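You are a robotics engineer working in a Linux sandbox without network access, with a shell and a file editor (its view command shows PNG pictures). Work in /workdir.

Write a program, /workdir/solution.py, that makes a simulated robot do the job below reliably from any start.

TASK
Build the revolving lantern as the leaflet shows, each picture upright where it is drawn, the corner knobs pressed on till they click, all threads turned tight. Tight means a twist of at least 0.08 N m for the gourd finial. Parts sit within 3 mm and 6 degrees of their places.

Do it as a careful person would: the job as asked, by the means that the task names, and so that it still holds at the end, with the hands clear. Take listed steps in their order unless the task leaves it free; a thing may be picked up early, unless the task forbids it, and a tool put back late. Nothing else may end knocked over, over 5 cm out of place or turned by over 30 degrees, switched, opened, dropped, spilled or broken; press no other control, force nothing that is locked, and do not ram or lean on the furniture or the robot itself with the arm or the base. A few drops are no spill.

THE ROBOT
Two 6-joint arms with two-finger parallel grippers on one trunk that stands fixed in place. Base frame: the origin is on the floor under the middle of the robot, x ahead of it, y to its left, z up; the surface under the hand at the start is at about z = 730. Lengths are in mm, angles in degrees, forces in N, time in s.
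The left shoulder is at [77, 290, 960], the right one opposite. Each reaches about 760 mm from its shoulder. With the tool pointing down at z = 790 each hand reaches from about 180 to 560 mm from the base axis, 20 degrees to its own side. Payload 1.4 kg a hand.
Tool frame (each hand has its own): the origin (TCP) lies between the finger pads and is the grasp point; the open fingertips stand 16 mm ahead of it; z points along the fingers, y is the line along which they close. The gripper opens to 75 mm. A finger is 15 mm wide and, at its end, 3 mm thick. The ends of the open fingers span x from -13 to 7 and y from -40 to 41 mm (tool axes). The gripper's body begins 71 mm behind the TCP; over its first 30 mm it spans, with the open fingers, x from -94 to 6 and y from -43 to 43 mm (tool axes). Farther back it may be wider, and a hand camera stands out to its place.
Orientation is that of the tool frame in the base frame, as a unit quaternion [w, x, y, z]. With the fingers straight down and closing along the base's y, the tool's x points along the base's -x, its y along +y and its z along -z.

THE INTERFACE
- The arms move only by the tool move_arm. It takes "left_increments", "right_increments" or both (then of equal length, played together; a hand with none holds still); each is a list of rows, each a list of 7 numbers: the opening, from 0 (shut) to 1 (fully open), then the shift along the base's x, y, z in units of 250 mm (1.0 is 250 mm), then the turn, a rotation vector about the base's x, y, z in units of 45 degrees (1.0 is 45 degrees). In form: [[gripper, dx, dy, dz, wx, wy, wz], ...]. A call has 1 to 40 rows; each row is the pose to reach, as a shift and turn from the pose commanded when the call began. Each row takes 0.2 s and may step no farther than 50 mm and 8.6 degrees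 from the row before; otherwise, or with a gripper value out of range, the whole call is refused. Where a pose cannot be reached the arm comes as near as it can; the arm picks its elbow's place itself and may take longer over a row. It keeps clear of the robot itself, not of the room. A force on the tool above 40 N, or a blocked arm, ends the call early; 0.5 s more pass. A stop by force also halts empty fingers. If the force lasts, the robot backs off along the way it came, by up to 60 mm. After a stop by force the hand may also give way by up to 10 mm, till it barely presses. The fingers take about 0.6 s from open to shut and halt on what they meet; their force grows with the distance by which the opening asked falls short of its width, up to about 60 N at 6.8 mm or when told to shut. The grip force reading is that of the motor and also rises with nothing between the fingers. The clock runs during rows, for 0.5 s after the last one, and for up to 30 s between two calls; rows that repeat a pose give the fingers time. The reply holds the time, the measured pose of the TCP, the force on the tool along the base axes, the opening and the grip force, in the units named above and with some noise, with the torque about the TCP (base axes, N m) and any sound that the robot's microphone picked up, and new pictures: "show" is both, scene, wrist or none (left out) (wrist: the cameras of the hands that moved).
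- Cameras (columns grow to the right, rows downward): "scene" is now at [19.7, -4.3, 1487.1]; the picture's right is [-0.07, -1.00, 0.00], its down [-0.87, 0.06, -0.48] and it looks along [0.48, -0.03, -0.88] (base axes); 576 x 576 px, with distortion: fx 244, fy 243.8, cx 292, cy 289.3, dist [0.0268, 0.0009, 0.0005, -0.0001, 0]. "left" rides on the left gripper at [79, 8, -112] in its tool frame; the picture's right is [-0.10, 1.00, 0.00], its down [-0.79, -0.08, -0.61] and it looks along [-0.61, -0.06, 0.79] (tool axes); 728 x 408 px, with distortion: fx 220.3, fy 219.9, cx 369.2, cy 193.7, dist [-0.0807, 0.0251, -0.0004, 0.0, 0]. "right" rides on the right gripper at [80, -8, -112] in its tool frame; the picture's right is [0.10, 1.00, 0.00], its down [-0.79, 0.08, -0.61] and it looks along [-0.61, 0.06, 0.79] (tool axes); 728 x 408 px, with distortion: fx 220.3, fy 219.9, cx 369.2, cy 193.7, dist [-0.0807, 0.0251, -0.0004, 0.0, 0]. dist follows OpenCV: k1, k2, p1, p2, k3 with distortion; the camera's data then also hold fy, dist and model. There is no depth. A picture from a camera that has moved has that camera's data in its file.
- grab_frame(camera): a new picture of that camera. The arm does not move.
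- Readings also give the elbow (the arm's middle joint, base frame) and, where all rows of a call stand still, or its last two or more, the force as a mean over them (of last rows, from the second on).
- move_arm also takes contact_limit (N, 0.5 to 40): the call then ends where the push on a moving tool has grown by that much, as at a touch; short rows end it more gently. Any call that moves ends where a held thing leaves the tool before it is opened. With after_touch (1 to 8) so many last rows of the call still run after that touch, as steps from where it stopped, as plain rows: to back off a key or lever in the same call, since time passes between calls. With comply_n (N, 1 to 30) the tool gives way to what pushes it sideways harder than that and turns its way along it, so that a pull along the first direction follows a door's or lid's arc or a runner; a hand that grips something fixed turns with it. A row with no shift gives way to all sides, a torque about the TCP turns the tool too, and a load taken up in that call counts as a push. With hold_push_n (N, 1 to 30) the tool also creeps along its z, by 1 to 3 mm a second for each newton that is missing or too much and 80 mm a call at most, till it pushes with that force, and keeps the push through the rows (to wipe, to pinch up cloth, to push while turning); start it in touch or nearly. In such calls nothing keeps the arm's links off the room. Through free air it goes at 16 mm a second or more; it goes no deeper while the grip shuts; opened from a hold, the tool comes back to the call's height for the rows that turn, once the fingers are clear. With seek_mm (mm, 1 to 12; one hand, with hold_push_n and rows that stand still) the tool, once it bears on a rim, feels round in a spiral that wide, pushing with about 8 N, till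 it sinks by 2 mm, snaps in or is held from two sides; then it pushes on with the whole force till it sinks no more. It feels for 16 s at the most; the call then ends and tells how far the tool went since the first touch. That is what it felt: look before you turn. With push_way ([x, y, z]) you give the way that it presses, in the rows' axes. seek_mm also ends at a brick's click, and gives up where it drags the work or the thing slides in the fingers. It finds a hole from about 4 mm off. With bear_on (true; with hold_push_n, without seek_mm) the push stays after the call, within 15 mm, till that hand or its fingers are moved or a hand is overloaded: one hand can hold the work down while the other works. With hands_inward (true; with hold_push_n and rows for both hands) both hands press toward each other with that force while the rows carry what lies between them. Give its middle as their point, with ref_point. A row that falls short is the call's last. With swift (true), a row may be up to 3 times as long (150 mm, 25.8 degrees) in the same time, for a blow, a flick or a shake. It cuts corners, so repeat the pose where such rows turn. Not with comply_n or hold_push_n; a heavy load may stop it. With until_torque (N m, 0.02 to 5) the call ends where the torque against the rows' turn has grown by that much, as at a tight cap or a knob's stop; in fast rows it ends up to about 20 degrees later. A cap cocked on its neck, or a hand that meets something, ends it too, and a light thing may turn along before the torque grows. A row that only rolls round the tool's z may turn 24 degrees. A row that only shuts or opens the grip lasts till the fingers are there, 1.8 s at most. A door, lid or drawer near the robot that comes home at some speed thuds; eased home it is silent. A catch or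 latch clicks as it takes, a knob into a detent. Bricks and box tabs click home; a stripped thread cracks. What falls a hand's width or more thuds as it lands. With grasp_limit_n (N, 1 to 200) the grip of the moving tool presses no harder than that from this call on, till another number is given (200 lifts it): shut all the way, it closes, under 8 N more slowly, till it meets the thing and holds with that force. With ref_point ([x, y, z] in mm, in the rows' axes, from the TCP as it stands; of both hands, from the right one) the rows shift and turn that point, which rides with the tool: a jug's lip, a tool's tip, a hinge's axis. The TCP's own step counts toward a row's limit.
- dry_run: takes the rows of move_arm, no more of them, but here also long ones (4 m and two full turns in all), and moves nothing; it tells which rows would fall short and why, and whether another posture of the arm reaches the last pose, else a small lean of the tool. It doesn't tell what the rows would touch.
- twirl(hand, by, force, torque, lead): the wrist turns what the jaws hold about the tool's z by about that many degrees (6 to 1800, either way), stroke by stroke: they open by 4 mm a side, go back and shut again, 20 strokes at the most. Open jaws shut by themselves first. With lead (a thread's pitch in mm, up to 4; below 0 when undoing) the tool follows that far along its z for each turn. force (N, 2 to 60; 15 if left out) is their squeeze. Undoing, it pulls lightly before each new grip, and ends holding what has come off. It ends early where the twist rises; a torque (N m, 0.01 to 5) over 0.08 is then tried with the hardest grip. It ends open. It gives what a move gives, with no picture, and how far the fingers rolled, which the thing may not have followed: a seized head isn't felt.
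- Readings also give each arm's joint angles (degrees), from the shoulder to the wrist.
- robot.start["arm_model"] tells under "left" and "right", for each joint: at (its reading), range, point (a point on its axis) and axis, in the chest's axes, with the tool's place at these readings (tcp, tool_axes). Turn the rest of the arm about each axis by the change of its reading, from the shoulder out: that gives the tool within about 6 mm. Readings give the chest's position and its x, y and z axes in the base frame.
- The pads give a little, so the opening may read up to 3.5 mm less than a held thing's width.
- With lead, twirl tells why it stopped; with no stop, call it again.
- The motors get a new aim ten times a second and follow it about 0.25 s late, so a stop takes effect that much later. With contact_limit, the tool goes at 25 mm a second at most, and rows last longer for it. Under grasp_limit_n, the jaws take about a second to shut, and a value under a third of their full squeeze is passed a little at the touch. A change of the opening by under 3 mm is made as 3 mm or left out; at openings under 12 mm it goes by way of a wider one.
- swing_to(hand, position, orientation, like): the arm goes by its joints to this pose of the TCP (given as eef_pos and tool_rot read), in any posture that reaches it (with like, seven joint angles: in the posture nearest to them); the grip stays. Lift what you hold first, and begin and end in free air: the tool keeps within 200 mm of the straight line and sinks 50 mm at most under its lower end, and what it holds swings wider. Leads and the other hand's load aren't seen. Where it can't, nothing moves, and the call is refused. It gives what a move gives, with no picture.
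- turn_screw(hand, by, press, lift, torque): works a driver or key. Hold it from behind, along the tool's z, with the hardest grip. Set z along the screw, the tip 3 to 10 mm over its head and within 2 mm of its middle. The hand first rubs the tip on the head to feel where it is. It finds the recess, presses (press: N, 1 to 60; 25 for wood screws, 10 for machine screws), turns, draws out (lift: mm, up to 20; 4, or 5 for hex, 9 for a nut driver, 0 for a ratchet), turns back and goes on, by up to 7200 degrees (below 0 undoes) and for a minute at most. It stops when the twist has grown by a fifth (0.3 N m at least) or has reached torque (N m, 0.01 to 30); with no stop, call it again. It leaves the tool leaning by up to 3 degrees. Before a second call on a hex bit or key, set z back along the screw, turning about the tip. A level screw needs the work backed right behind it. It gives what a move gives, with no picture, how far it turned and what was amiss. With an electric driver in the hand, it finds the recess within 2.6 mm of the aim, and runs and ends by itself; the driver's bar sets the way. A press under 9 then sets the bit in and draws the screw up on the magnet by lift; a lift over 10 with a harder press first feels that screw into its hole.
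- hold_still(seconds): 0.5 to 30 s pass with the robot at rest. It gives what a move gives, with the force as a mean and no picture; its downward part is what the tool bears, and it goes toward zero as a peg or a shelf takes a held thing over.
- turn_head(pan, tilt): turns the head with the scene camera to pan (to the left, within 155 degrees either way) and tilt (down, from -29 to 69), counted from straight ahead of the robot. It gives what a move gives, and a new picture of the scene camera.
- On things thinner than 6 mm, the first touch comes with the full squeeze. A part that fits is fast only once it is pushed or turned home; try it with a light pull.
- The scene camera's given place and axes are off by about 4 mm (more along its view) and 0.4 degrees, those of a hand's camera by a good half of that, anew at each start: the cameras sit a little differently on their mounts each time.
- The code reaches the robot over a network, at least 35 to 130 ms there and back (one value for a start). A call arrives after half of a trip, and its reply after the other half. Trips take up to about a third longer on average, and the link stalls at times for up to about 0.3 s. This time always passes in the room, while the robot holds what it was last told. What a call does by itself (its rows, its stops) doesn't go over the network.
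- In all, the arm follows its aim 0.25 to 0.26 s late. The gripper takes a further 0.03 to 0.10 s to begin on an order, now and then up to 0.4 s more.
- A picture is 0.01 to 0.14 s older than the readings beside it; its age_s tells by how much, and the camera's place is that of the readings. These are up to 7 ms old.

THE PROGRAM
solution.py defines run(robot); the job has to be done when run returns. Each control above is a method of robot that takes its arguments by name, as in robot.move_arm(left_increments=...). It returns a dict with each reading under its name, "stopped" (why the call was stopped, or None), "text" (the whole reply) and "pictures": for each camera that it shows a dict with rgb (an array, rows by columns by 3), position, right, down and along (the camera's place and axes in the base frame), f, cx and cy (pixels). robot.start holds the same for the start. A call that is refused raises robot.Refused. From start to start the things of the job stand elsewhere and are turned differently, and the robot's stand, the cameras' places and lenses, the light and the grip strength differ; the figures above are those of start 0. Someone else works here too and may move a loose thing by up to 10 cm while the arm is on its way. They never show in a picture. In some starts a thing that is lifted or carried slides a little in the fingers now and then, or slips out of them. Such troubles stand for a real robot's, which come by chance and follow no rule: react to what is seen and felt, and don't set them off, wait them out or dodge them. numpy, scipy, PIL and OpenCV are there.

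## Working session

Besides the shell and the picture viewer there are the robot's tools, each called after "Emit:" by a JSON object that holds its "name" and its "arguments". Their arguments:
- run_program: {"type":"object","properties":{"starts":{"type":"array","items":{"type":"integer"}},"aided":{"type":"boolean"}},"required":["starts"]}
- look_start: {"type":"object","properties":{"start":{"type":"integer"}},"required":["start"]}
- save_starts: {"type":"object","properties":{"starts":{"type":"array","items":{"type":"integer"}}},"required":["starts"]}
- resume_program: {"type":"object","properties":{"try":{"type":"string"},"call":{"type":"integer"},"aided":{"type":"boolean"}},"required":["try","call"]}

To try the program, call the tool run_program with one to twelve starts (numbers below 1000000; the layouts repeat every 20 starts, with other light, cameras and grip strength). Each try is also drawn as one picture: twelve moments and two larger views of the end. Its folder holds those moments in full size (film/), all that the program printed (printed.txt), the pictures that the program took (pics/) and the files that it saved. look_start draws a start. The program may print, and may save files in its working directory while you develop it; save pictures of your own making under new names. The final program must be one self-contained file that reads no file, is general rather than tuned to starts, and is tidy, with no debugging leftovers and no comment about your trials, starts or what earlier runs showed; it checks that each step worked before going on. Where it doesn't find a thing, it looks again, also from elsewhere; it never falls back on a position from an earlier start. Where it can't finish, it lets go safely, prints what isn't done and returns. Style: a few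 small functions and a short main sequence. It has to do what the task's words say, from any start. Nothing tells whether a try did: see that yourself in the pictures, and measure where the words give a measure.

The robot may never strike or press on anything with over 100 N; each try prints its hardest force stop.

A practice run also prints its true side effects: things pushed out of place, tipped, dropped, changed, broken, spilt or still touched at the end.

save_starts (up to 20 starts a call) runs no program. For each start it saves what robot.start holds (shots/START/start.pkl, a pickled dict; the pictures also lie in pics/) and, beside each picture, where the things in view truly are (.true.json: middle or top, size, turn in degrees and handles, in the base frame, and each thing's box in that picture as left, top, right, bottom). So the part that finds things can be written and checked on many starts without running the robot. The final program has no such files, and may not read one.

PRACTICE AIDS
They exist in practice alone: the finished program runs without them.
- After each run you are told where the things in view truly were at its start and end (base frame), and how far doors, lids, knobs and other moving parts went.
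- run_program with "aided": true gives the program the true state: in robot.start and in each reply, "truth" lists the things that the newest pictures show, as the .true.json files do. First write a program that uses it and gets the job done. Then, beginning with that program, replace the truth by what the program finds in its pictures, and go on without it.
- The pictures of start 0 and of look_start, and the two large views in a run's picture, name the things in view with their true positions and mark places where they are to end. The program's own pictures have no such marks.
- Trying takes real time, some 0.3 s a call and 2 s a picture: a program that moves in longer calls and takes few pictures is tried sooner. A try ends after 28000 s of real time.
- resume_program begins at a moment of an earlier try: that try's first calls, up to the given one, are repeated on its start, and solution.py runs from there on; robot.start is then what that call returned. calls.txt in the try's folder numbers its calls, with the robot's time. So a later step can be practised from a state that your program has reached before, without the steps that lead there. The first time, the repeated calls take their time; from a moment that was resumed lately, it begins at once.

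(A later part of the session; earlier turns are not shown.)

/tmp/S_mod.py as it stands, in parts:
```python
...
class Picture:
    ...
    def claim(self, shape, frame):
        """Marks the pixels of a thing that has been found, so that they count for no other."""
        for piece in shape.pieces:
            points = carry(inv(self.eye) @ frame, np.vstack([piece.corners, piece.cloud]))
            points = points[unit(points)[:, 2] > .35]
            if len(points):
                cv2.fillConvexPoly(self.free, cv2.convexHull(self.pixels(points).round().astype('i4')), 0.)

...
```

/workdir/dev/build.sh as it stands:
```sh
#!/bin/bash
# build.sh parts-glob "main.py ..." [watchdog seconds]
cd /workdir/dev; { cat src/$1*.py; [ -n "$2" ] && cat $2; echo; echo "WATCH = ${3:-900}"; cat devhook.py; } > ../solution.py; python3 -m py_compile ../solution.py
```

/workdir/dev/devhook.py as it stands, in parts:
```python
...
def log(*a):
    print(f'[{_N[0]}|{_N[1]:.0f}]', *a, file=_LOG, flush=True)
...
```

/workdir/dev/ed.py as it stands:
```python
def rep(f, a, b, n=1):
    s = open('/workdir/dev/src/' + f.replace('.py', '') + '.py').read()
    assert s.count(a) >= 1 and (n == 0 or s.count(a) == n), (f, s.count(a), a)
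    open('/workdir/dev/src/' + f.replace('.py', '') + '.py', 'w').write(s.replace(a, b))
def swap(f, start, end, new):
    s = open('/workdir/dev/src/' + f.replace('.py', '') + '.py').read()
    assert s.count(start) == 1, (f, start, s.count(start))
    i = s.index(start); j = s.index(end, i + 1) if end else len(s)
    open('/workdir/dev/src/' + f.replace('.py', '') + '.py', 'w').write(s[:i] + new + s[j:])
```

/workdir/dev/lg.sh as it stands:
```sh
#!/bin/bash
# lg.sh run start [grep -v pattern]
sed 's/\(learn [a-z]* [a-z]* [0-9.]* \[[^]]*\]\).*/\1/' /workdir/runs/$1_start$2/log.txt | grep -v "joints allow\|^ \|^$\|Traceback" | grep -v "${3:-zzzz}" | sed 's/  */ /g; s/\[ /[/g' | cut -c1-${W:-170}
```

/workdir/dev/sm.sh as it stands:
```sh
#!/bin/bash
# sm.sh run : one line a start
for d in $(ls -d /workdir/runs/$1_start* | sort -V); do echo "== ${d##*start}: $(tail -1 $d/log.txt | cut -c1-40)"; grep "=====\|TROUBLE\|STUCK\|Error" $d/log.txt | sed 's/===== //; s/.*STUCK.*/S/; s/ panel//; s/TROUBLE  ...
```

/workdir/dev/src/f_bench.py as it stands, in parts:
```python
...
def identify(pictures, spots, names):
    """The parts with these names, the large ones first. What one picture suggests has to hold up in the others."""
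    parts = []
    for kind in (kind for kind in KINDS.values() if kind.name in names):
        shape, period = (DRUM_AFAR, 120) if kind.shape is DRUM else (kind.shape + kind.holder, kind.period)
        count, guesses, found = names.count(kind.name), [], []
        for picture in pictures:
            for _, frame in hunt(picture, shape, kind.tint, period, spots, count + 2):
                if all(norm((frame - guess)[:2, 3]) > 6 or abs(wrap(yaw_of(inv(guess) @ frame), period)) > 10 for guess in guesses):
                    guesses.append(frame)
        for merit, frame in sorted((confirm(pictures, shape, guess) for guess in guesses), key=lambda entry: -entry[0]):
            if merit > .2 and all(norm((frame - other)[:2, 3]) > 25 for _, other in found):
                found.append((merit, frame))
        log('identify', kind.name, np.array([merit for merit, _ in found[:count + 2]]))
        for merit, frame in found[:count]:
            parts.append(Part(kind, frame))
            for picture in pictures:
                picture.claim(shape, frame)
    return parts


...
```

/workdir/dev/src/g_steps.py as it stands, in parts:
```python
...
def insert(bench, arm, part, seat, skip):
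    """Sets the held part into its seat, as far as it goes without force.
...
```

Emit:
{"name": "run_program", "arguments": {"starts": [80,81,82,83,84,85,86,87,88,89,90,91], "aided": true}}

```text
start 80: the simulator could not run this start; take another

start 81: the simulator could not run this start; take another

start 82: the simulator could not run this start; take another

start 83: the simulator could not run this start; take another

start 84: the simulator could not run this start; take another

start 85: the simulator could not run this start; take another

start 86: the simulator could not run this start; take another

start 87: the program ran to its end; ended at 1934 s after 830 calls; force stops 0; side effects: none; picture: runs/041_start87/film.png
truly, at the start (base frame, mm): lantern base middle [505.0, -174.0, 742.0], turned -167.0 degrees; bamboo post middle [342.0, 111.0, 816.0], turned -89.0 degrees; bamboo post middle [412.0, 113.0, 816.0], turned -89.0 degrees; bamboo post middle [482.0, 114.0, 816.0], turned -89.0 degrees; bamboo post middle [552.0, 116.0, 816.0], turned -89.0 degrees; red star panel middle [408.0, 223.0, 798.0], turned -89.0 degrees; yellow carp panel middle [548.0, 226.0, 798.0], turned -89.0 degrees; blue moon panel middle [338.0, 221.0, 798.0], turned -89.0 degrees; green lotus panel middle [478.0, 224.0, 798.0], turned -89.0 degrees; tin candle middle [354.0, -387.0, 749.0], turned -89.0 degrees; tin candle middle [356.0, -462.0, 749.0], turned -89.0 degrees; lantern spindle middle [357.0, -527.0, 797.0], turned -89.0 degrees; paper shadow drum middle [565.0, -393.0, 768.0], turned -89.0 degrees; foil vane wheel middle [452.0, -395.0, 744.0], turned -89.0 degrees; lantern roof middle [530.0, -539.0, 751.0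], turned -89.0 degrees; corner knob middle [343.0, 53.0, 747.0], turned -89.0 degrees
truly, at the end (base frame, mm): lantern base middle [348.0, -90.0, 742.0], turned 83.0 degrees; bamboo post middle [401.0, -156.0, 822.0], turned -96.0 degrees; bamboo post middle [281.0, -142.0, 822.0], turned 173.0 degrees; bamboo post middle [415.0, -37.0, 822.0], turned -97.0 degrees; bamboo post middle [295.0, -23.0, 822.0], turned 172.0 degrees; red star panel middle [408.0, -97.0, 816.0], turned -97.0 degrees; yellow carp panel middle [355.0, -30.0, 816.0], turned -7.0 degrees; blue moon panel middle [288.0, -83.0, 816.0], turned -97.0 degrees; green lotus panel middle [341.0, -149.0, 816.0], turned -7.0 degrees; paper shadow drum middle [348.0, -89.0, 820.0], turned -96.0 degrees; foil vane wheel middle [348.0, -89.0, 860.0], turned -62.0 degrees; lantern roof middle [348.0, -90.0, 895.0], turned -97.0 degrees; corner knob middle [295.0, -23.0, 900.0], turned -102.0 degrees; corner knob middle [415.0, -37.0, 900.0], turned -97.0 degrees; corner knob middle [281.0, -142.0, 900.0], turned -122.0 degrees; corner knob middle [401.0, -156.0, 900.0], turned -119.0 degrees

start 88: the program ran to its end; ended at 2022 s after 864 calls; force stops 0; side effects: none; picture: runs/041_start88/film.png
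truly, at the start (base frame, mm): lantern base middle [340.0, -148.0, 742.0], turned 18.0 degrees; bamboo post middle [197.0, 145.0, 816.0], turned -90.0 degrees; bamboo post middle [267.0, 145.0, 816.0], turned -90.0 degrees; bamboo post middle [337.0, 145.0, 816.0], turned -90.0 degrees; bamboo post middle [407.0, 145.0, 816.0], turned -90.0 degrees; red star panel middle [265.0, 255.0, 798.0], turned -90.0 degrees; yellow carp panel middle [405.0, 255.0, 798.0], turned -90.0 degrees; blue moon panel middle [195.0, 255.0, 798.0], turned -90.0 degrees; green lotus panel middle [335.0, 255.0, 798.0], turned -90.0 degrees; tin candle middle [207.0, -347.0, 749.0], turned -90.0 degrees; tin candle middle [207.0, -422.0, 749.0], turned -90.0 degrees; paper shadow drum middle [417.0, -356.0, 768.0], turned -90.0 degrees; foil vane wheel middle [304.0, -356.0, 744.0], turned -90.0 degrees; lantern roof middle [380.0, -501.0, 751.0], turned -90.0 degrees; corner knob middle [197.0, 87.0, 747.0], turned -90.0 degrees; corner knob middle [267.0, 87.0, 747.0], turned -90.0 degrees
truly, at the end (base frame, mm): lantern base middle [348.0, -62.0, 742.0], turned 83.0 degrees; bamboo post middle [400.0, -129.0, 822.0], turned -97.0 degrees; bamboo post middle [281.0, -114.0, 822.0], turned -97.0 degrees; bamboo post middle [416.0, -10.0, 822.0], turned -97.0 degrees; bamboo post middle [296.0, 5.0, 822.0], turned -97.0 degrees; red star panel middle [408.0, -70.0, 816.0], turned -98.0 degrees; yellow carp panel middle [356.0, -3.0, 816.0], turned -8.0 degrees; blue moon panel middle [289.0, -55.0, 816.0], turned 82.0 degrees; green lotus panel middle [341.0, -122.0, 816.0], turned -8.0 degrees; paper shadow drum middle [348.0, -63.0, 820.0], turned -68.0 degrees; foil vane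 wheel middle [349.0, -62.0, 860.0], turned 31.0 degrees; lantern roof middle [348.0, -62.0, 895.0], turned -8.0 degrees; corner knob middle [296.0, 5.0, 900.0], turned -95.0 degrees; corner knob middle [416.0, -10.0, 900.0], turned 78.0 degrees; corner knob middle [281.0, -114.0, 900.0], turned -95.0 degrees; corner knob middle [400.0, -129.0, 900.0], turned -121.0 degrees

start 89: the simulator could not run this start; take another

start 90: the program ran to its end; ended at 2041 s after 860 calls; force stops 0; side effects: none; picture: runs/041_start90/film.png
truly, at the start (base frame, mm): lantern base middle [418.0, 12.0, 742.0], turned -136.0 degrees; bamboo post middle [300.0, 268.0, 816.0], turned -87.0 degrees; bamboo post middle [370.0, 271.0, 816.0], turned -87.0 degrees; bamboo post middle [440.0, 275.0, 816.0], turned -87.0 degrees; bamboo post middle [510.0, 279.0, 816.0], turned -87.0 degrees; red star panel middle [362.0, 381.0, 798.0], turned -87.0 degrees; yellow carp panel middle [502.0, 389.0, 798.0], turned -87.0 degrees; blue moon panel middle [292.0, 377.0, 798.0], turned -87.0 degrees; green lotus panel middle [432.0, 385.0, 798.0], turned -87.0 degrees; tin candle middle [306.0, -242.0, 749.0], turned -89.0 degrees; tin candle middle [308.0, -317.0, 749.0], turned -89.0 degrees; lantern spindle middle [310.0, -382.0, 797.0], turned -89.0 degrees; paper shadow drum middle [516.0, -247.0, 768.0], turned -89.0 degrees; foil vane wheel middle [403.0, -250.0, 744.0], turned -89.0 degrees; lantern roof middle [483.0, -393.0, 751.0], turned -89.0 degrees; corner knob middle [303.0, 210.0, 747.0], turned -87.0 degrees
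truly, at the end (base frame, mm): lantern base middle [348.0, -60.0, 742.0], turned 83.0 degrees; bamboo post middle [400.0, -127.0, 822.0], turned -97.0 degrees; bamboo post middle [281.0, -112.0, 822.0], turned 172.0 degrees; bamboo post middle [415.0, -8.0, 822.0], turned -97.0 degrees; bamboo post middle [296.0, 7.0, 822.0], turned -97.0 degrees; red star panel middle [407.0, -68.0, 816.0], turned 83.0 degrees; yellow carp panel middle [356.0, -1.0, 816.0], turned 173.0 degrees; blue moon panel middle [288.0, -53.0, 816.0], turned 83.0 degrees; green lotus panel middle [340.0, -120.0, 816.0], turned 173.0 degrees; paper shadow drum middle [348.0, -60.0, 820.0], turned -66.0 degrees; foil vane wheel middle [348.0, -60.0, 860.0], turned -101.0 degrees; lantern roof middle [348.0, -60.0, 895.0], turned -8.0 degrees; corner knob middle [296.0, 7.0, 900.0], turned -114.0 degrees; corner knob middle [415.0, -8.0, 900.0], turned 179.0 degrees; corner knob middle [281.0, -112.0, 900.0], turned -72.0 degrees; corner knob middle [400.0, -127.0, 900.0], turned -176.0 degrees

start 91: the program did not end by itself; ended at 144 s after 79 calls; force stops 0; side effects: none; picture: runs/041_start91/film.png
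truly, at the start (base frame, mm): lantern base middle [468.0, -109.0, 742.0], turned 64.0 degrees; bamboo post middle [303.0, 134.0, 816.0], turned -87.0 degrees; bamboo post middle [373.0, 137.0, 816.0], turned -87.0 degrees; bamboo post middle [443.0, 140.0, 816.0], turned -87.0 degrees; bamboo post middle [513.0, 143.0, 816.0], turned -87.0 degrees; red star panel middle [366.0, 247.0, 798.0], turned -87.0 degrees; yellow carp panel middle [506.0, 253.0, 798.0], turned -87.0 degrees; blue moon panel middle [296.0, 244.0, 798.0], turned -87.0 degrees; green lotus panel middle [436.0, 250.0, 798.0], turned -87.0 degrees; tin candle middle [300.0, -329.0, 749.0], turned -87.0 degrees; tin candle middle [304.0, -404.0, 749.0], turned -87.0 degrees; lantern spindle middle [307.0, -469.0, 797.0], turned -87.0 degrees; paper shadow drum middle [510.0, -328.0, 768.0], turned -87.0 degrees; foil vane wheel middle [397.0, -334.0, 744.0], turned -87.0 degrees; lantern roof middle [481.0, -475.0, 751.0], turned -87.0 degrees; corner knob middle [306.0, 76.0, 747.0], turned -87.0 degrees
truly, at the end (base frame, mm): lantern base middle [348.0, -70.0, 742.0], turned 82.0 degrees; bamboo post middle [303.0, 134.0, 816.0], turned -87.0 degrees; bamboo post middle [373.0, 137.0, 816.0], turned -87.0 degrees; bamboo post middle [443.0, 140.0, 816.0], turned -87.0 degrees; bamboo post middle [513.0, 143.0, 816.0], turned -87.0 degrees; red star panel middle [366.0, 247.0, 798.0], turned -87.0 degrees; yellow carp panel middle [506.0, 253.0, 798.0], turned -87.0 degrees; blue moon panel middle [296.0, 244.0, 798.0], turned -87.0 degrees; green lotus panel middle [436.0, 250.0, 798.0], turned -87.0 degrees; tin candle middle [300.0, -329.0, 749.0], turned -87.0 degrees; tin candle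 middle [304.0, -404.0, 749.0], turned -87.0 degrees; lantern spindle middle [307.0, -469.0, 797.0], turned -87.0 degrees; paper shadow drum middle [510.0, -328.0, 768.0], turned -87.0 degrees; foil vane wheel middle [397.0, -334.0, 744.0], turned -87.0 degrees; lantern roof middle [481.0, -475.0, 751.0], turned -87.0 degrees; corner knob middle [306.0, 76.0, 747.0], turned -87.0 degrees
```

```bash
cd /workdir/runs; free -m; nproc; cat /sys/fs/cgroup/memory.max /sys/fs/cgroup/memory.peak /sys/fs/cgroup/memory.events 2>/dev/null; for s in 80 81 82 83 84 85 86 89 91; do echo "== $s: $(ls 041_start$s | tr '\n' ' ')"; tail -2 041_start$s/log.txt | cut -c1-150; stat -c '%y' 041_start$s/log.txt; cat 041_start$s/printed.txt 2>/dev/null | tail -3; done; df -h /workdir /tmp | cat; cd ../dev; ./sm.sh 041
```

```text
               total        used        free      shared  buff/cache   available
Mem:            3984         370        3308          13         548        3614
Swap:              0           0           0
2
== 80: fits.pkl log.txt pics printed.txt solution.py truth.pkl view79.pkl 
[79|146] identify carp panel [0.6]
[79|146] identify wheel [1.84]
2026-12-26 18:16:52.889471982 +0000
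== 81: fits.pkl log.txt pics printed.txt solution.py truth.pkl view91.pkl 
[91|177] identify star panel [1.16 0.4  0.31]
[91|177] identify lotus panel [0.84 0.27]
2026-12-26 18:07:32.649448352 +0000
== 82: fits.pkl log.txt pics printed.txt solution.py truth.pkl view92.pkl 
[92|177] identify carp panel [0.58 0.29]
[92|177] identify wheel [1.79]
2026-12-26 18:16:54.581472053 +0000
== 83: fits.pkl log.txt pics printed.txt solution.py truth.pkl view79.pkl 
[79|148] identify carp panel [0.65]
[79|148] identify wheel [1.75]
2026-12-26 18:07:39.073448622 +0000
== 84: fits.pkl log.txt pics printed.txt solution.py truth.pkl view79.pkl 
[79|149] identify wheel [1.7]
[79|149] identify drum [0.38]
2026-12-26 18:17:26.065473381 +0000
== 85: fits.pkl log.txt pics printed.txt solution.py truth.pkl view81.pkl 
[81|154] identify carp panel [0.59 0.2 ]
[81|154] identify wheel [1.74]
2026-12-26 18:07:41.845448739 +0000
== 86: fits.pkl log.txt pics printed.txt solution.py truth.pkl view79.pkl 
[79|149] identify carp panel [0.61]
[79|149] identify wheel [1.84]
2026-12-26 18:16:51.369471917 +0000
== 89: fits.pkl log.txt pics printed.txt solution.py truth.pkl view92.pkl 
[92|174] identify carp panel [0.53 0.2 ]
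[92|174] identify wheel [1.69]
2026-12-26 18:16:48.921471814 +0000
== 91: calls.txt film film.png fits.pkl log.txt pics printed.txt solution.py truth.pkl view79.pkl 
[79|144] identify carp panel [0.6]
[79|144] identify wheel [1.77]
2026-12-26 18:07:15.169447614 +0000
Filesystem      Size  Used Avail Use% Mounted on
/dev/vda        252G  9.0G   73G  12% /
/dev/vda        252G  9.0G   73G  12% /
== 80: [79|146] identify wheel [1.84]

== 81: [91|177] identify lotus panel [0.84 0.27

== 82: [92|177] identify wheel [1.79]

== 83: [79|148] identify wheel [1.75]

== 84: [79|149] identify drum [0.38]

== 85: [81|154] identify wheel [1.74]

== 86: [79|149] identify wheel [1.84]

== 87: [830|1934] real 2640.0458319187164 cpu 3
79:candle 108:candle 137:spindle S 172:drum 202:wheel 231:post S 263:post 293:post 322:post 352:moon 381:carp 411:star 445:lotus 482:roof 492:TROUBLE right arm stopped: stopped in row 6 (right hand) 556:knob 588:knob 619:knob 651:knob 682:finial 
== 88: [864|2022] real 2817.529359102249 cpu 38
79:candle 111:candle 141:spindle 168:drum 174:! drum lost 234:wheel 261:post S S 305:post 334:post 369:post 401:moon 433:carp 463:star S 501:lotus S S 545:roof 576:knob 608:knob 640:knob 672:knob 703:finial 
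== 89: [92|174] identify wheel [1.69]

== 90: [860|2041] real 2859.362305164337 cpu 41
80:candle 109:candle 115:! candle lost 174:spindle 203:drum 231:wheel 259:post 294:post 326:post S 357:post 386:moon 416:carp 446:star S 483:lotus S S S S S 545:roof 578:knob 610:knob 640:knob 671:knob 704:finial 
== 91: [79|144] identify wheel [1.77]
```

```bash
dmesg 2>/dev/null | grep -i "killed process\|out of memory" | tail -12 | cut -c1-170; cd /workdir/dev; cat idt.py | head -50; cat ida.sh
```

```text
"""identify test: idt.py [-v idx,idx] files..."""
import os,pickle,sys,cv2,numpy as np,glob,viz,time,types,json
S=viz.module('abcdefgh');np.set_printoptions(precision=2,suppress=True,linewidth=200)
N={'tin candle': 'candle', 'lantern spindle': 'spindle', 'paper shadow drum': 'drum', 'foil vane wheel': 'wheel', 'bamboo post': 'post','lantern roof': 'roof', 'red star panel': 'star panel', 'yellow carp panel': 'carp panel','blue moon panel': 'moon panel', 'green lotus panel': 'lotus panel'}
def gather(TR):
    true=[]
    for t in TR:
        if t['name'] in N and t['foot_top_z'][0]<740 and not any(n==N[t['name']] and np.linalg.norm(fr[:2,3]-t['centre'][:2])<15 for n,fr in true): true.append((N[t['name']],S.at(*t['centre'][:2],736,t['yaw'])))
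    return true
def load(f):
    D=pickle.load(open(f,'rb'));pics=[]
    for rgb,focal,middle,dist,eye,free in D['pics']:
        pics.append(S.Picture(dict(rgb=rgb,f=focal[0],fy=focal[1],cx=middle[0],cy=middle[1],dist=dist,position=eye[:3,3],right=eye[:3,0],down=eye[:3,1],along=eye[:3,2])));pics[-1].free=free.astype('f4')
    true=gather([t for _,_,tr in D['truth'] for t in tr])
    g=min(glob.glob(f[:f.rindex('/')]+'/view*.pkl'),key=lambda g:int(g.split('view')[-1][:-4]))
    for n,fr in gather([t for _,_,tr in pickle.load(open(g,'rb'))['truth'] for t in tr]):
        if n=='post': true.append(('knob',S.at(0,-58)@fr))
        if n=='spindle': true.append(('finial',S.at(0,-63)@fr))
    return pics,D['spots'],D['names'],true
def pick(pics,spots,sel):
    out=[pics[0]]
    for p in pics[1:]:
        side=np.sign(p.eye[1,3]+55+200*p.eye[1,2]);own=spots[side*(spots[:,1]+55)>0];mid=np.percentile(own,(3,97),axis=0).mean(0);V=[(-110,-40,0),(-10,-40,0),(0,-30,80),(-60,-60,45),(-110,60,0),(-50,50,-40)]
        i=np.argmin([np.linalg.norm(p.eye[:2,3]-mid[:2]-(x-79*np.cos(np.radians(w)),side*(y-79*np.sin(np.radians(w))))) for x,y,w in V])
        if i in sel: out.append(p)
    return out
if __name__=='__main__':
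  args=sys.argv[1:];sel=None
  if args[0]=='-v': sel=eval(args[1] or "None");args=args[2:]
  for f in args:
    pics,spots,names,true=load(f)
    if sel: pics=pick(pics,spots,sel)
    spots=S.tray_spots(pics[0])
    if 'ORD' in os.environ: S.KINDS={n:S.KINDS[n] for w in os.environ['ORD'].split() for n in S.KINDS if n.startswith(w)}
    L=[];S.log=lambda *a:L.append(a)
    t=time.time();parts=S.identify(pics,spots,names);out=[]
    for _,name,merits in L:
        n=names.count(name);errs=[]
        for p in parts:
            if p.kind.name==name:
                c=[(np.linalg.norm(fr[:2,3]-p.frame[:2,3]),S.wrap(S.yaw_of(S.inv(fr)@p.frame),p.kind.period)) for m,fr in true if m==name]
                errs.append(min(c) if c else (-1,0))
        e=max(errs) if errs else (999,0);y=max(abs(y) for _,y in errs) if errs and S.KINDS[name].period>15 else 0
        out.append(f"{name[:4]} {merits[n-1] if len(merits)>=n else -1:.2f}/{merits[n] if len(merits)>n else -1:.2f} {e[0]:.0f}"+(f",{y:.0f}" if y else '')+('!!!' if e[0]>14 or len(errs)<n else ''))
    print(f[8:-4].replace('start','').replace('view',''),len(pics),f'{time.time()-t:.0f}s','|'.join(out),flush=True)
#!/bin/bash
# ida.sh views files...
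export OMP_NUM_THREADS=1 OPENBLAS_NUM_THREADS=1; v=$1; shift
printf '%s\n' "$@" | xargs -P2 -n3 python3 idt.py -v "$v" 2>&1
```

```bash
cd /workdir/dev; cat > /tmp/e2.py <<'EOF'
import sys; sys.path.insert(0, '/workdir/dev')
from ed import *
rep('f_bench', """            for picture in pictures:
                picture.claim(shape, frame)
    return parts""", """            for picture in pictures:
                picture.claim(shape, frame)
        for picture in pictures:
            picture.levels.clear()
    return parts""")
EOF
python3 /tmp/e2.py; python3 tm.py ../runs/041_start80/view79.pkl | tail -3
cat > ok.sh <<'EOF'
#!/bin/bash
for d in $(ls -d /workdir/runs/$1_start* | sort -V); do [ -f $d/calls.txt ] || continue
echo "${d##*start}: snaps $(grep -o 'heard: [a-z, ]*' $d/log.txt | sed 's/heard: //' | tr -d '\n,' ) | twists $(grep twist $d/log.txt | wc -l): $(grep twist $d/log.txt | tail -4 | awk '{printf "%s ", $4}') | $(grep '\] finial ' $d/log.txt | tail -1 | awk '{print $3}') | $(cat $d/printed.txt | head -2 | cut -c1-150)"; done
EOF
chmod +x ok.sh; ./ok.sh 041; tail -30 ../runs/041_start87/calls.txt | cut -c1-250
```

```text
identify candle [1.71 1.71 0.89 0.74] (199, 225) 27 36
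identify finial [1.21 0.41 0.36] (199, 225) 27 37
identify knob [1.05 1.01 0.94 0.75] (199, 225) 27 37
87: snaps snapsnapsnapsnap | twists 39: 0.04 0.19 0.21 0.17  | 1.3 | 
88: snaps snapsnapsnapsnap | twists 39: 0.09 0.19 0.23 0.2  | 1.0 | 
90: snaps snapsnapsnapsnap | twists 39: 0.07 0.19 0.19 0.21  | 0.9 | 
91: snaps  | twists 0:  |  | 
801 1850.8 s move_arm
802 1853.0 s move_arm
803 1856.4 s move_arm
804 1860.4 s move_arm
805 1863.8 s move_arm
806 1865.4 s move_arm
807 1867.6 s move_arm
808 1873.4 s move_arm
809 1875.6 s move_arm
810 1875.9 s grab_frame
811 1879.3 s move_arm
812 1881.5 s move_arm
813 1885.5 s move_arm
814 1889.4 s move_arm
815 1892.8 s move_arm
816 1894.4 s move_arm
817 1896.6 s move_arm
818 1902.4 s move_arm
819 1904.6 s move_arm
820 1904.8 s grab_frame
821 1908.2 s move_arm
822 1910.6 s move_arm
823 1914.5 s move_arm
824 1917.9 s move_arm
825 1919.7 s move_arm
826 1921.5 s move_arm
827 1923.0 s move_arm
828 1925.2 s move_arm
829 1927.8 s move_arm
830 1933.6 s move_arm
```

View /workdir/runs/041_start87/film.png

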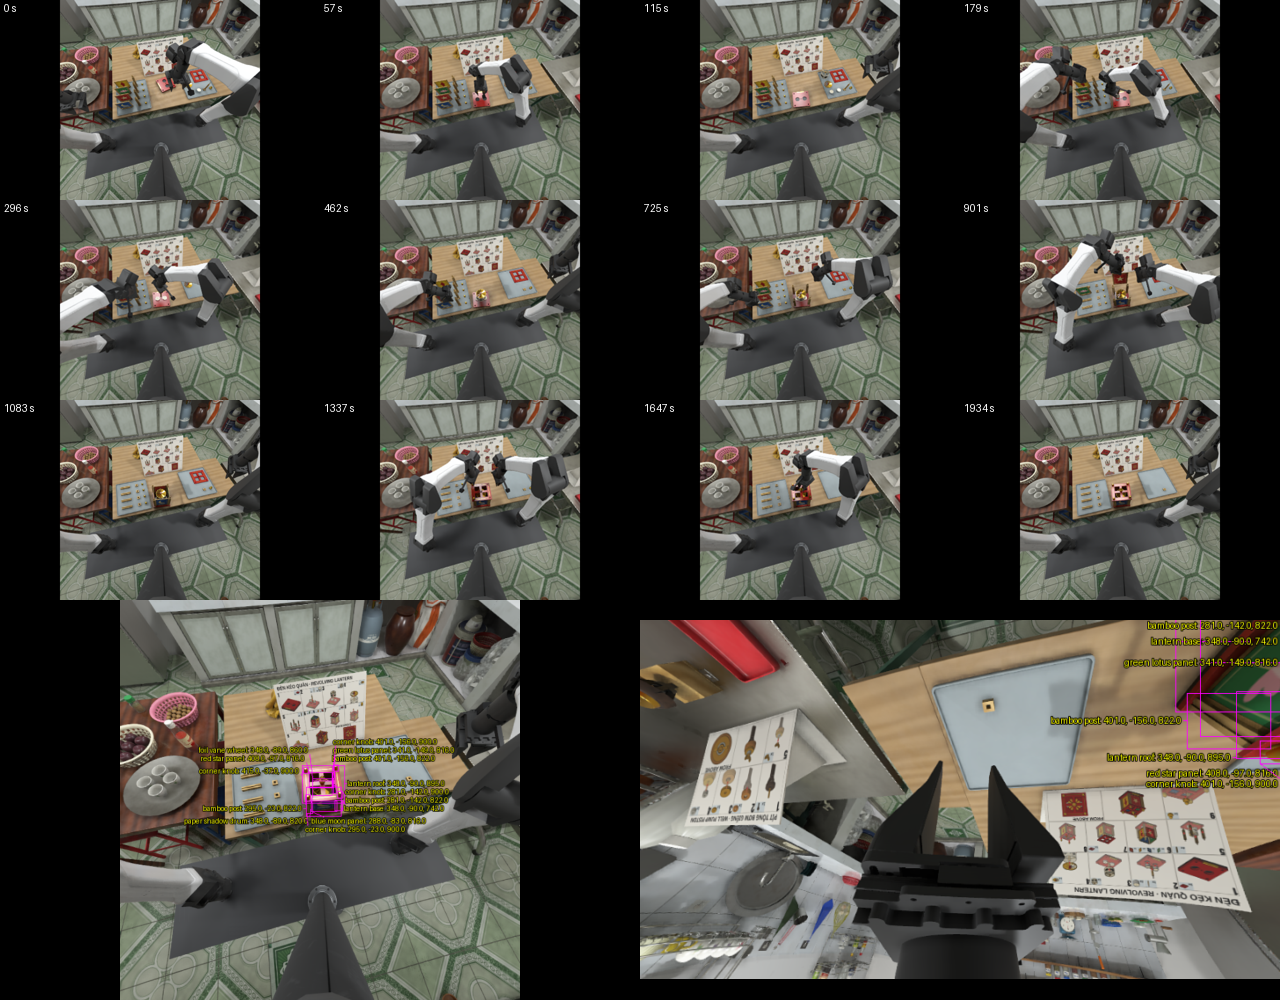

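```bash
cd /workdir/runs; for s in 041_start87 041_start88 041_start90 040_start63 040_start72 040_start75 040_start76 040_start78 040_start79; do echo "$s: $(grep 'twist\|\] finial ' $s/log.txt | tail -18 | awk '{if ($2=="twist") printf "%s:%s ", $3, $4; else printf "[z%s] ", $3}')"; done; cd ../dev;  W=150 ./lg.sh 041 87 'stops so far: .$\|stoop\|learn\|identify\|swing' | awk -F'[[|]' '$2>=482 && $2<556' | head -40
```

```text
041_start87: -89:0.06 [z3.0] 30:0.04 -30:0.08 -90:0.08 [z2.5] 30:0.02 -30:0.04 -90:0.04 [z1.8] 30:0.06 -30:0.04 -89:0.06 [z1.3] 30:0.04 -29:0.19 -43:0.21 -57:0.17 
041_start88: -89:0.08 [z2.1] 30:0.05 -30:0.07 -89:0.08 [z1.9] 31:0.08 -29:0.09 -88:0.08 [z1.5] 30:0.06 -29:0.07 -89:0.08 [z1.0] 31:0.09 -28:0.19 -42:0.23 -55:0.2 
041_start90: -89:0.05 [z2.3] 30:0.03 -30:0.03 -90:0.06 [z2.1] 30:0.06 -29:0.07 -89:0.05 [z1.2] 30:0.05 -30:0.05 -90:0.1 [z0.9] 30:0.07 -28:0.19 -42:0.19 -56:0.21 
040_start63: -89:0.1 [z2.4] 31:0.07 -29:0.09 -89:0.06 [z1.8] 30:0.04 -30:0.13 -89:0.09 [z1.0] 30:0.06 -30:0.08 -89:0.1 [z0.9] 31:0.07 -28:0.21 -41:0.25 -55:0.29 
040_start72: -89:0.06 [z2.6] 31:0.1 -29:0.09 -89:0.03 [z2.2] 30:0.02 -30:0.07 -89:0.06 [z1.8] 30:0.06 -29:0.05 -89:0.07 [z1.2] 30:0.1 -29:0.2 -43:0.23 -56:0.27 
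040_start75: -89:0.08 [z2.9] 31:0.05 -29:0.06 -89:0.07 [z2.4] 30:0.03 -29:0.03 -89:0.06 [z1.9] 30:0.07 -29:0.06 -89:0.06 [z1.2] 30:0.09 -29:0.19 -42:0.23 -56:0.24 
040_start76: -30:0.1 -89:0.06 [z1.5] 30:0.07 -30:0.07 -90:0.09 [z1.1] 30:0.07 -30:0.06 -90:0.1 [z0.8] 30:0.08 -30:0.13 -89:0.22 [z0.5] 76:0.25 62:0.17 49:0.28 
040_start78: -30:0.05 -90:0.07 [z2.4] 30:0.08 -29:0.06 -89:0.03 [z2.0] 30:0.07 -30:0.07 -89:0.08 [z1.6] 30:0.05 -29:0.06 -88:0.16 [z1.1] 76:0.26 62:0.22 49:0.18 
040_start79: -89:0.06 [z2.5] 30:0.07 -30:0.06 -90:0.06 [z2.1] 31:0.03 -29:0.07 -89:0.06 [z1.5] 30:0.08 -30:0.06 -90:0.06 [z0.9] 30:0.09 -29:0.24 -43:0.19 -56:0.23 
[482|1044] locate 0.69 [-0. -0.05 1.08 0.09 -0.03 -0.24]
[482|1044] inspect left lotus panel 0.69 [-0. -0.05 1.08] [0.09 -0.03 -0.24]
[482|1044] ===== roof
[485|1054] plan 9 pitch 30 [-2.77 0. 25.79] yaws -1 0 [-28.83 59.26 68.99 30.77 76.16 -23.23] cant 0
[487|1058] locate 0.96 [1.27 0.68 2.93 -0.21 -0.21 1.62]
[488|1063] settle [-1.75 1.16 -0.8 ]
[489|1063] locate 0.98 [-0.46 -0.63 0.63 -0.14 -0.13 -0.06]
[490|1067] settle [0.17 1.02 1.81]
[491|1069] gripped roof 16.5 42.8 [-1.43 0.8 -1.4 ]
[492|1072] TEXT move_arm stopped in row 6 (right hand): the held thing left the tool; the commanded pose is now the measured one
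[492|1072] TROUBLE right arm stopped: stopped in row 6 (right hand): the held thing left the tool; the commanded pose is now the measured one
[525|1122] plan 9 pitch 30 [-2.77 0. 25.79] yaws -2 0 [-28.65 55.81 75.6 27.37 76.61 -22.73] cant 0
[527|1132] locate 0.96 [0.35 0.84 3.21 -0.33 -0.24 1.48]
[528|1136] settle [0.38 -0.65 1.08]
[529|1136] locate 0.99 [-0.15 -0.07 -0.15 0.04 -0.01 0.07]
[530|1141] settle [0.64 -1.03 1.89]
[531|1144] settle [-0.61 -0.13 0.43]
[532|1147] gripped roof 16.5 41.7 [-0.1 -0.58 -0.55]
[536|1158] lookout 0.05 30 False [86.31 149.2 171.65]
[539|1165] over [-3.4 -0.59 53.19]
[540|1173] lower [0 0 29] lag [-1.93 -1.05 -3.91] [-0.5 0.81 0.13] [-0.2, -0.8, 1.4]
[542|1173] hover True [-2.44 -0.97 23.79]
[543|1181] lower [0 0 29] lag [-1.1 0.73 -0.64] [0.19 -0.06 0.19] [0.0, -0.3, 1.2]
[545|1181] hover True [-1.07 0.98 28.32]
[546|1188] lower [0. 0. 16.] lag [-0.16 0.61 0.54] [0.02 0.35 -0.01] [1.2, -0.6, 1.3]
[547|1190] lower [0. 0. 9.] lag [-0.81 0.41 -0.61] [-0.04 0.37 0.08] [0.9, -0.3, 2.2]
[548|1192] lower [0. 0. -3.] lag [1.55 0.9 3.19] [-0.07 -0.1 -0.14] [-0.2, 0.1, 3.9]
[550|1192] END True [0.89 0.45 -0.13] [0.05 -0.21 -0.39]
[555|1205] locate 0.95 [0.49 -1.51 -1.32 0.37 -0.03 -0.01]
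[555|1205] inspect left roof 0.95 [0.49 -1.51 -1.32] [0.37 -0.03 -0.01]
```

```bash
cd /workdir/dev; ./build.sh '[a-h]' '' 4600; rm -rf ../runs/041_start8[0-6] ../runs/041_start89
```

```text
(no output)
```

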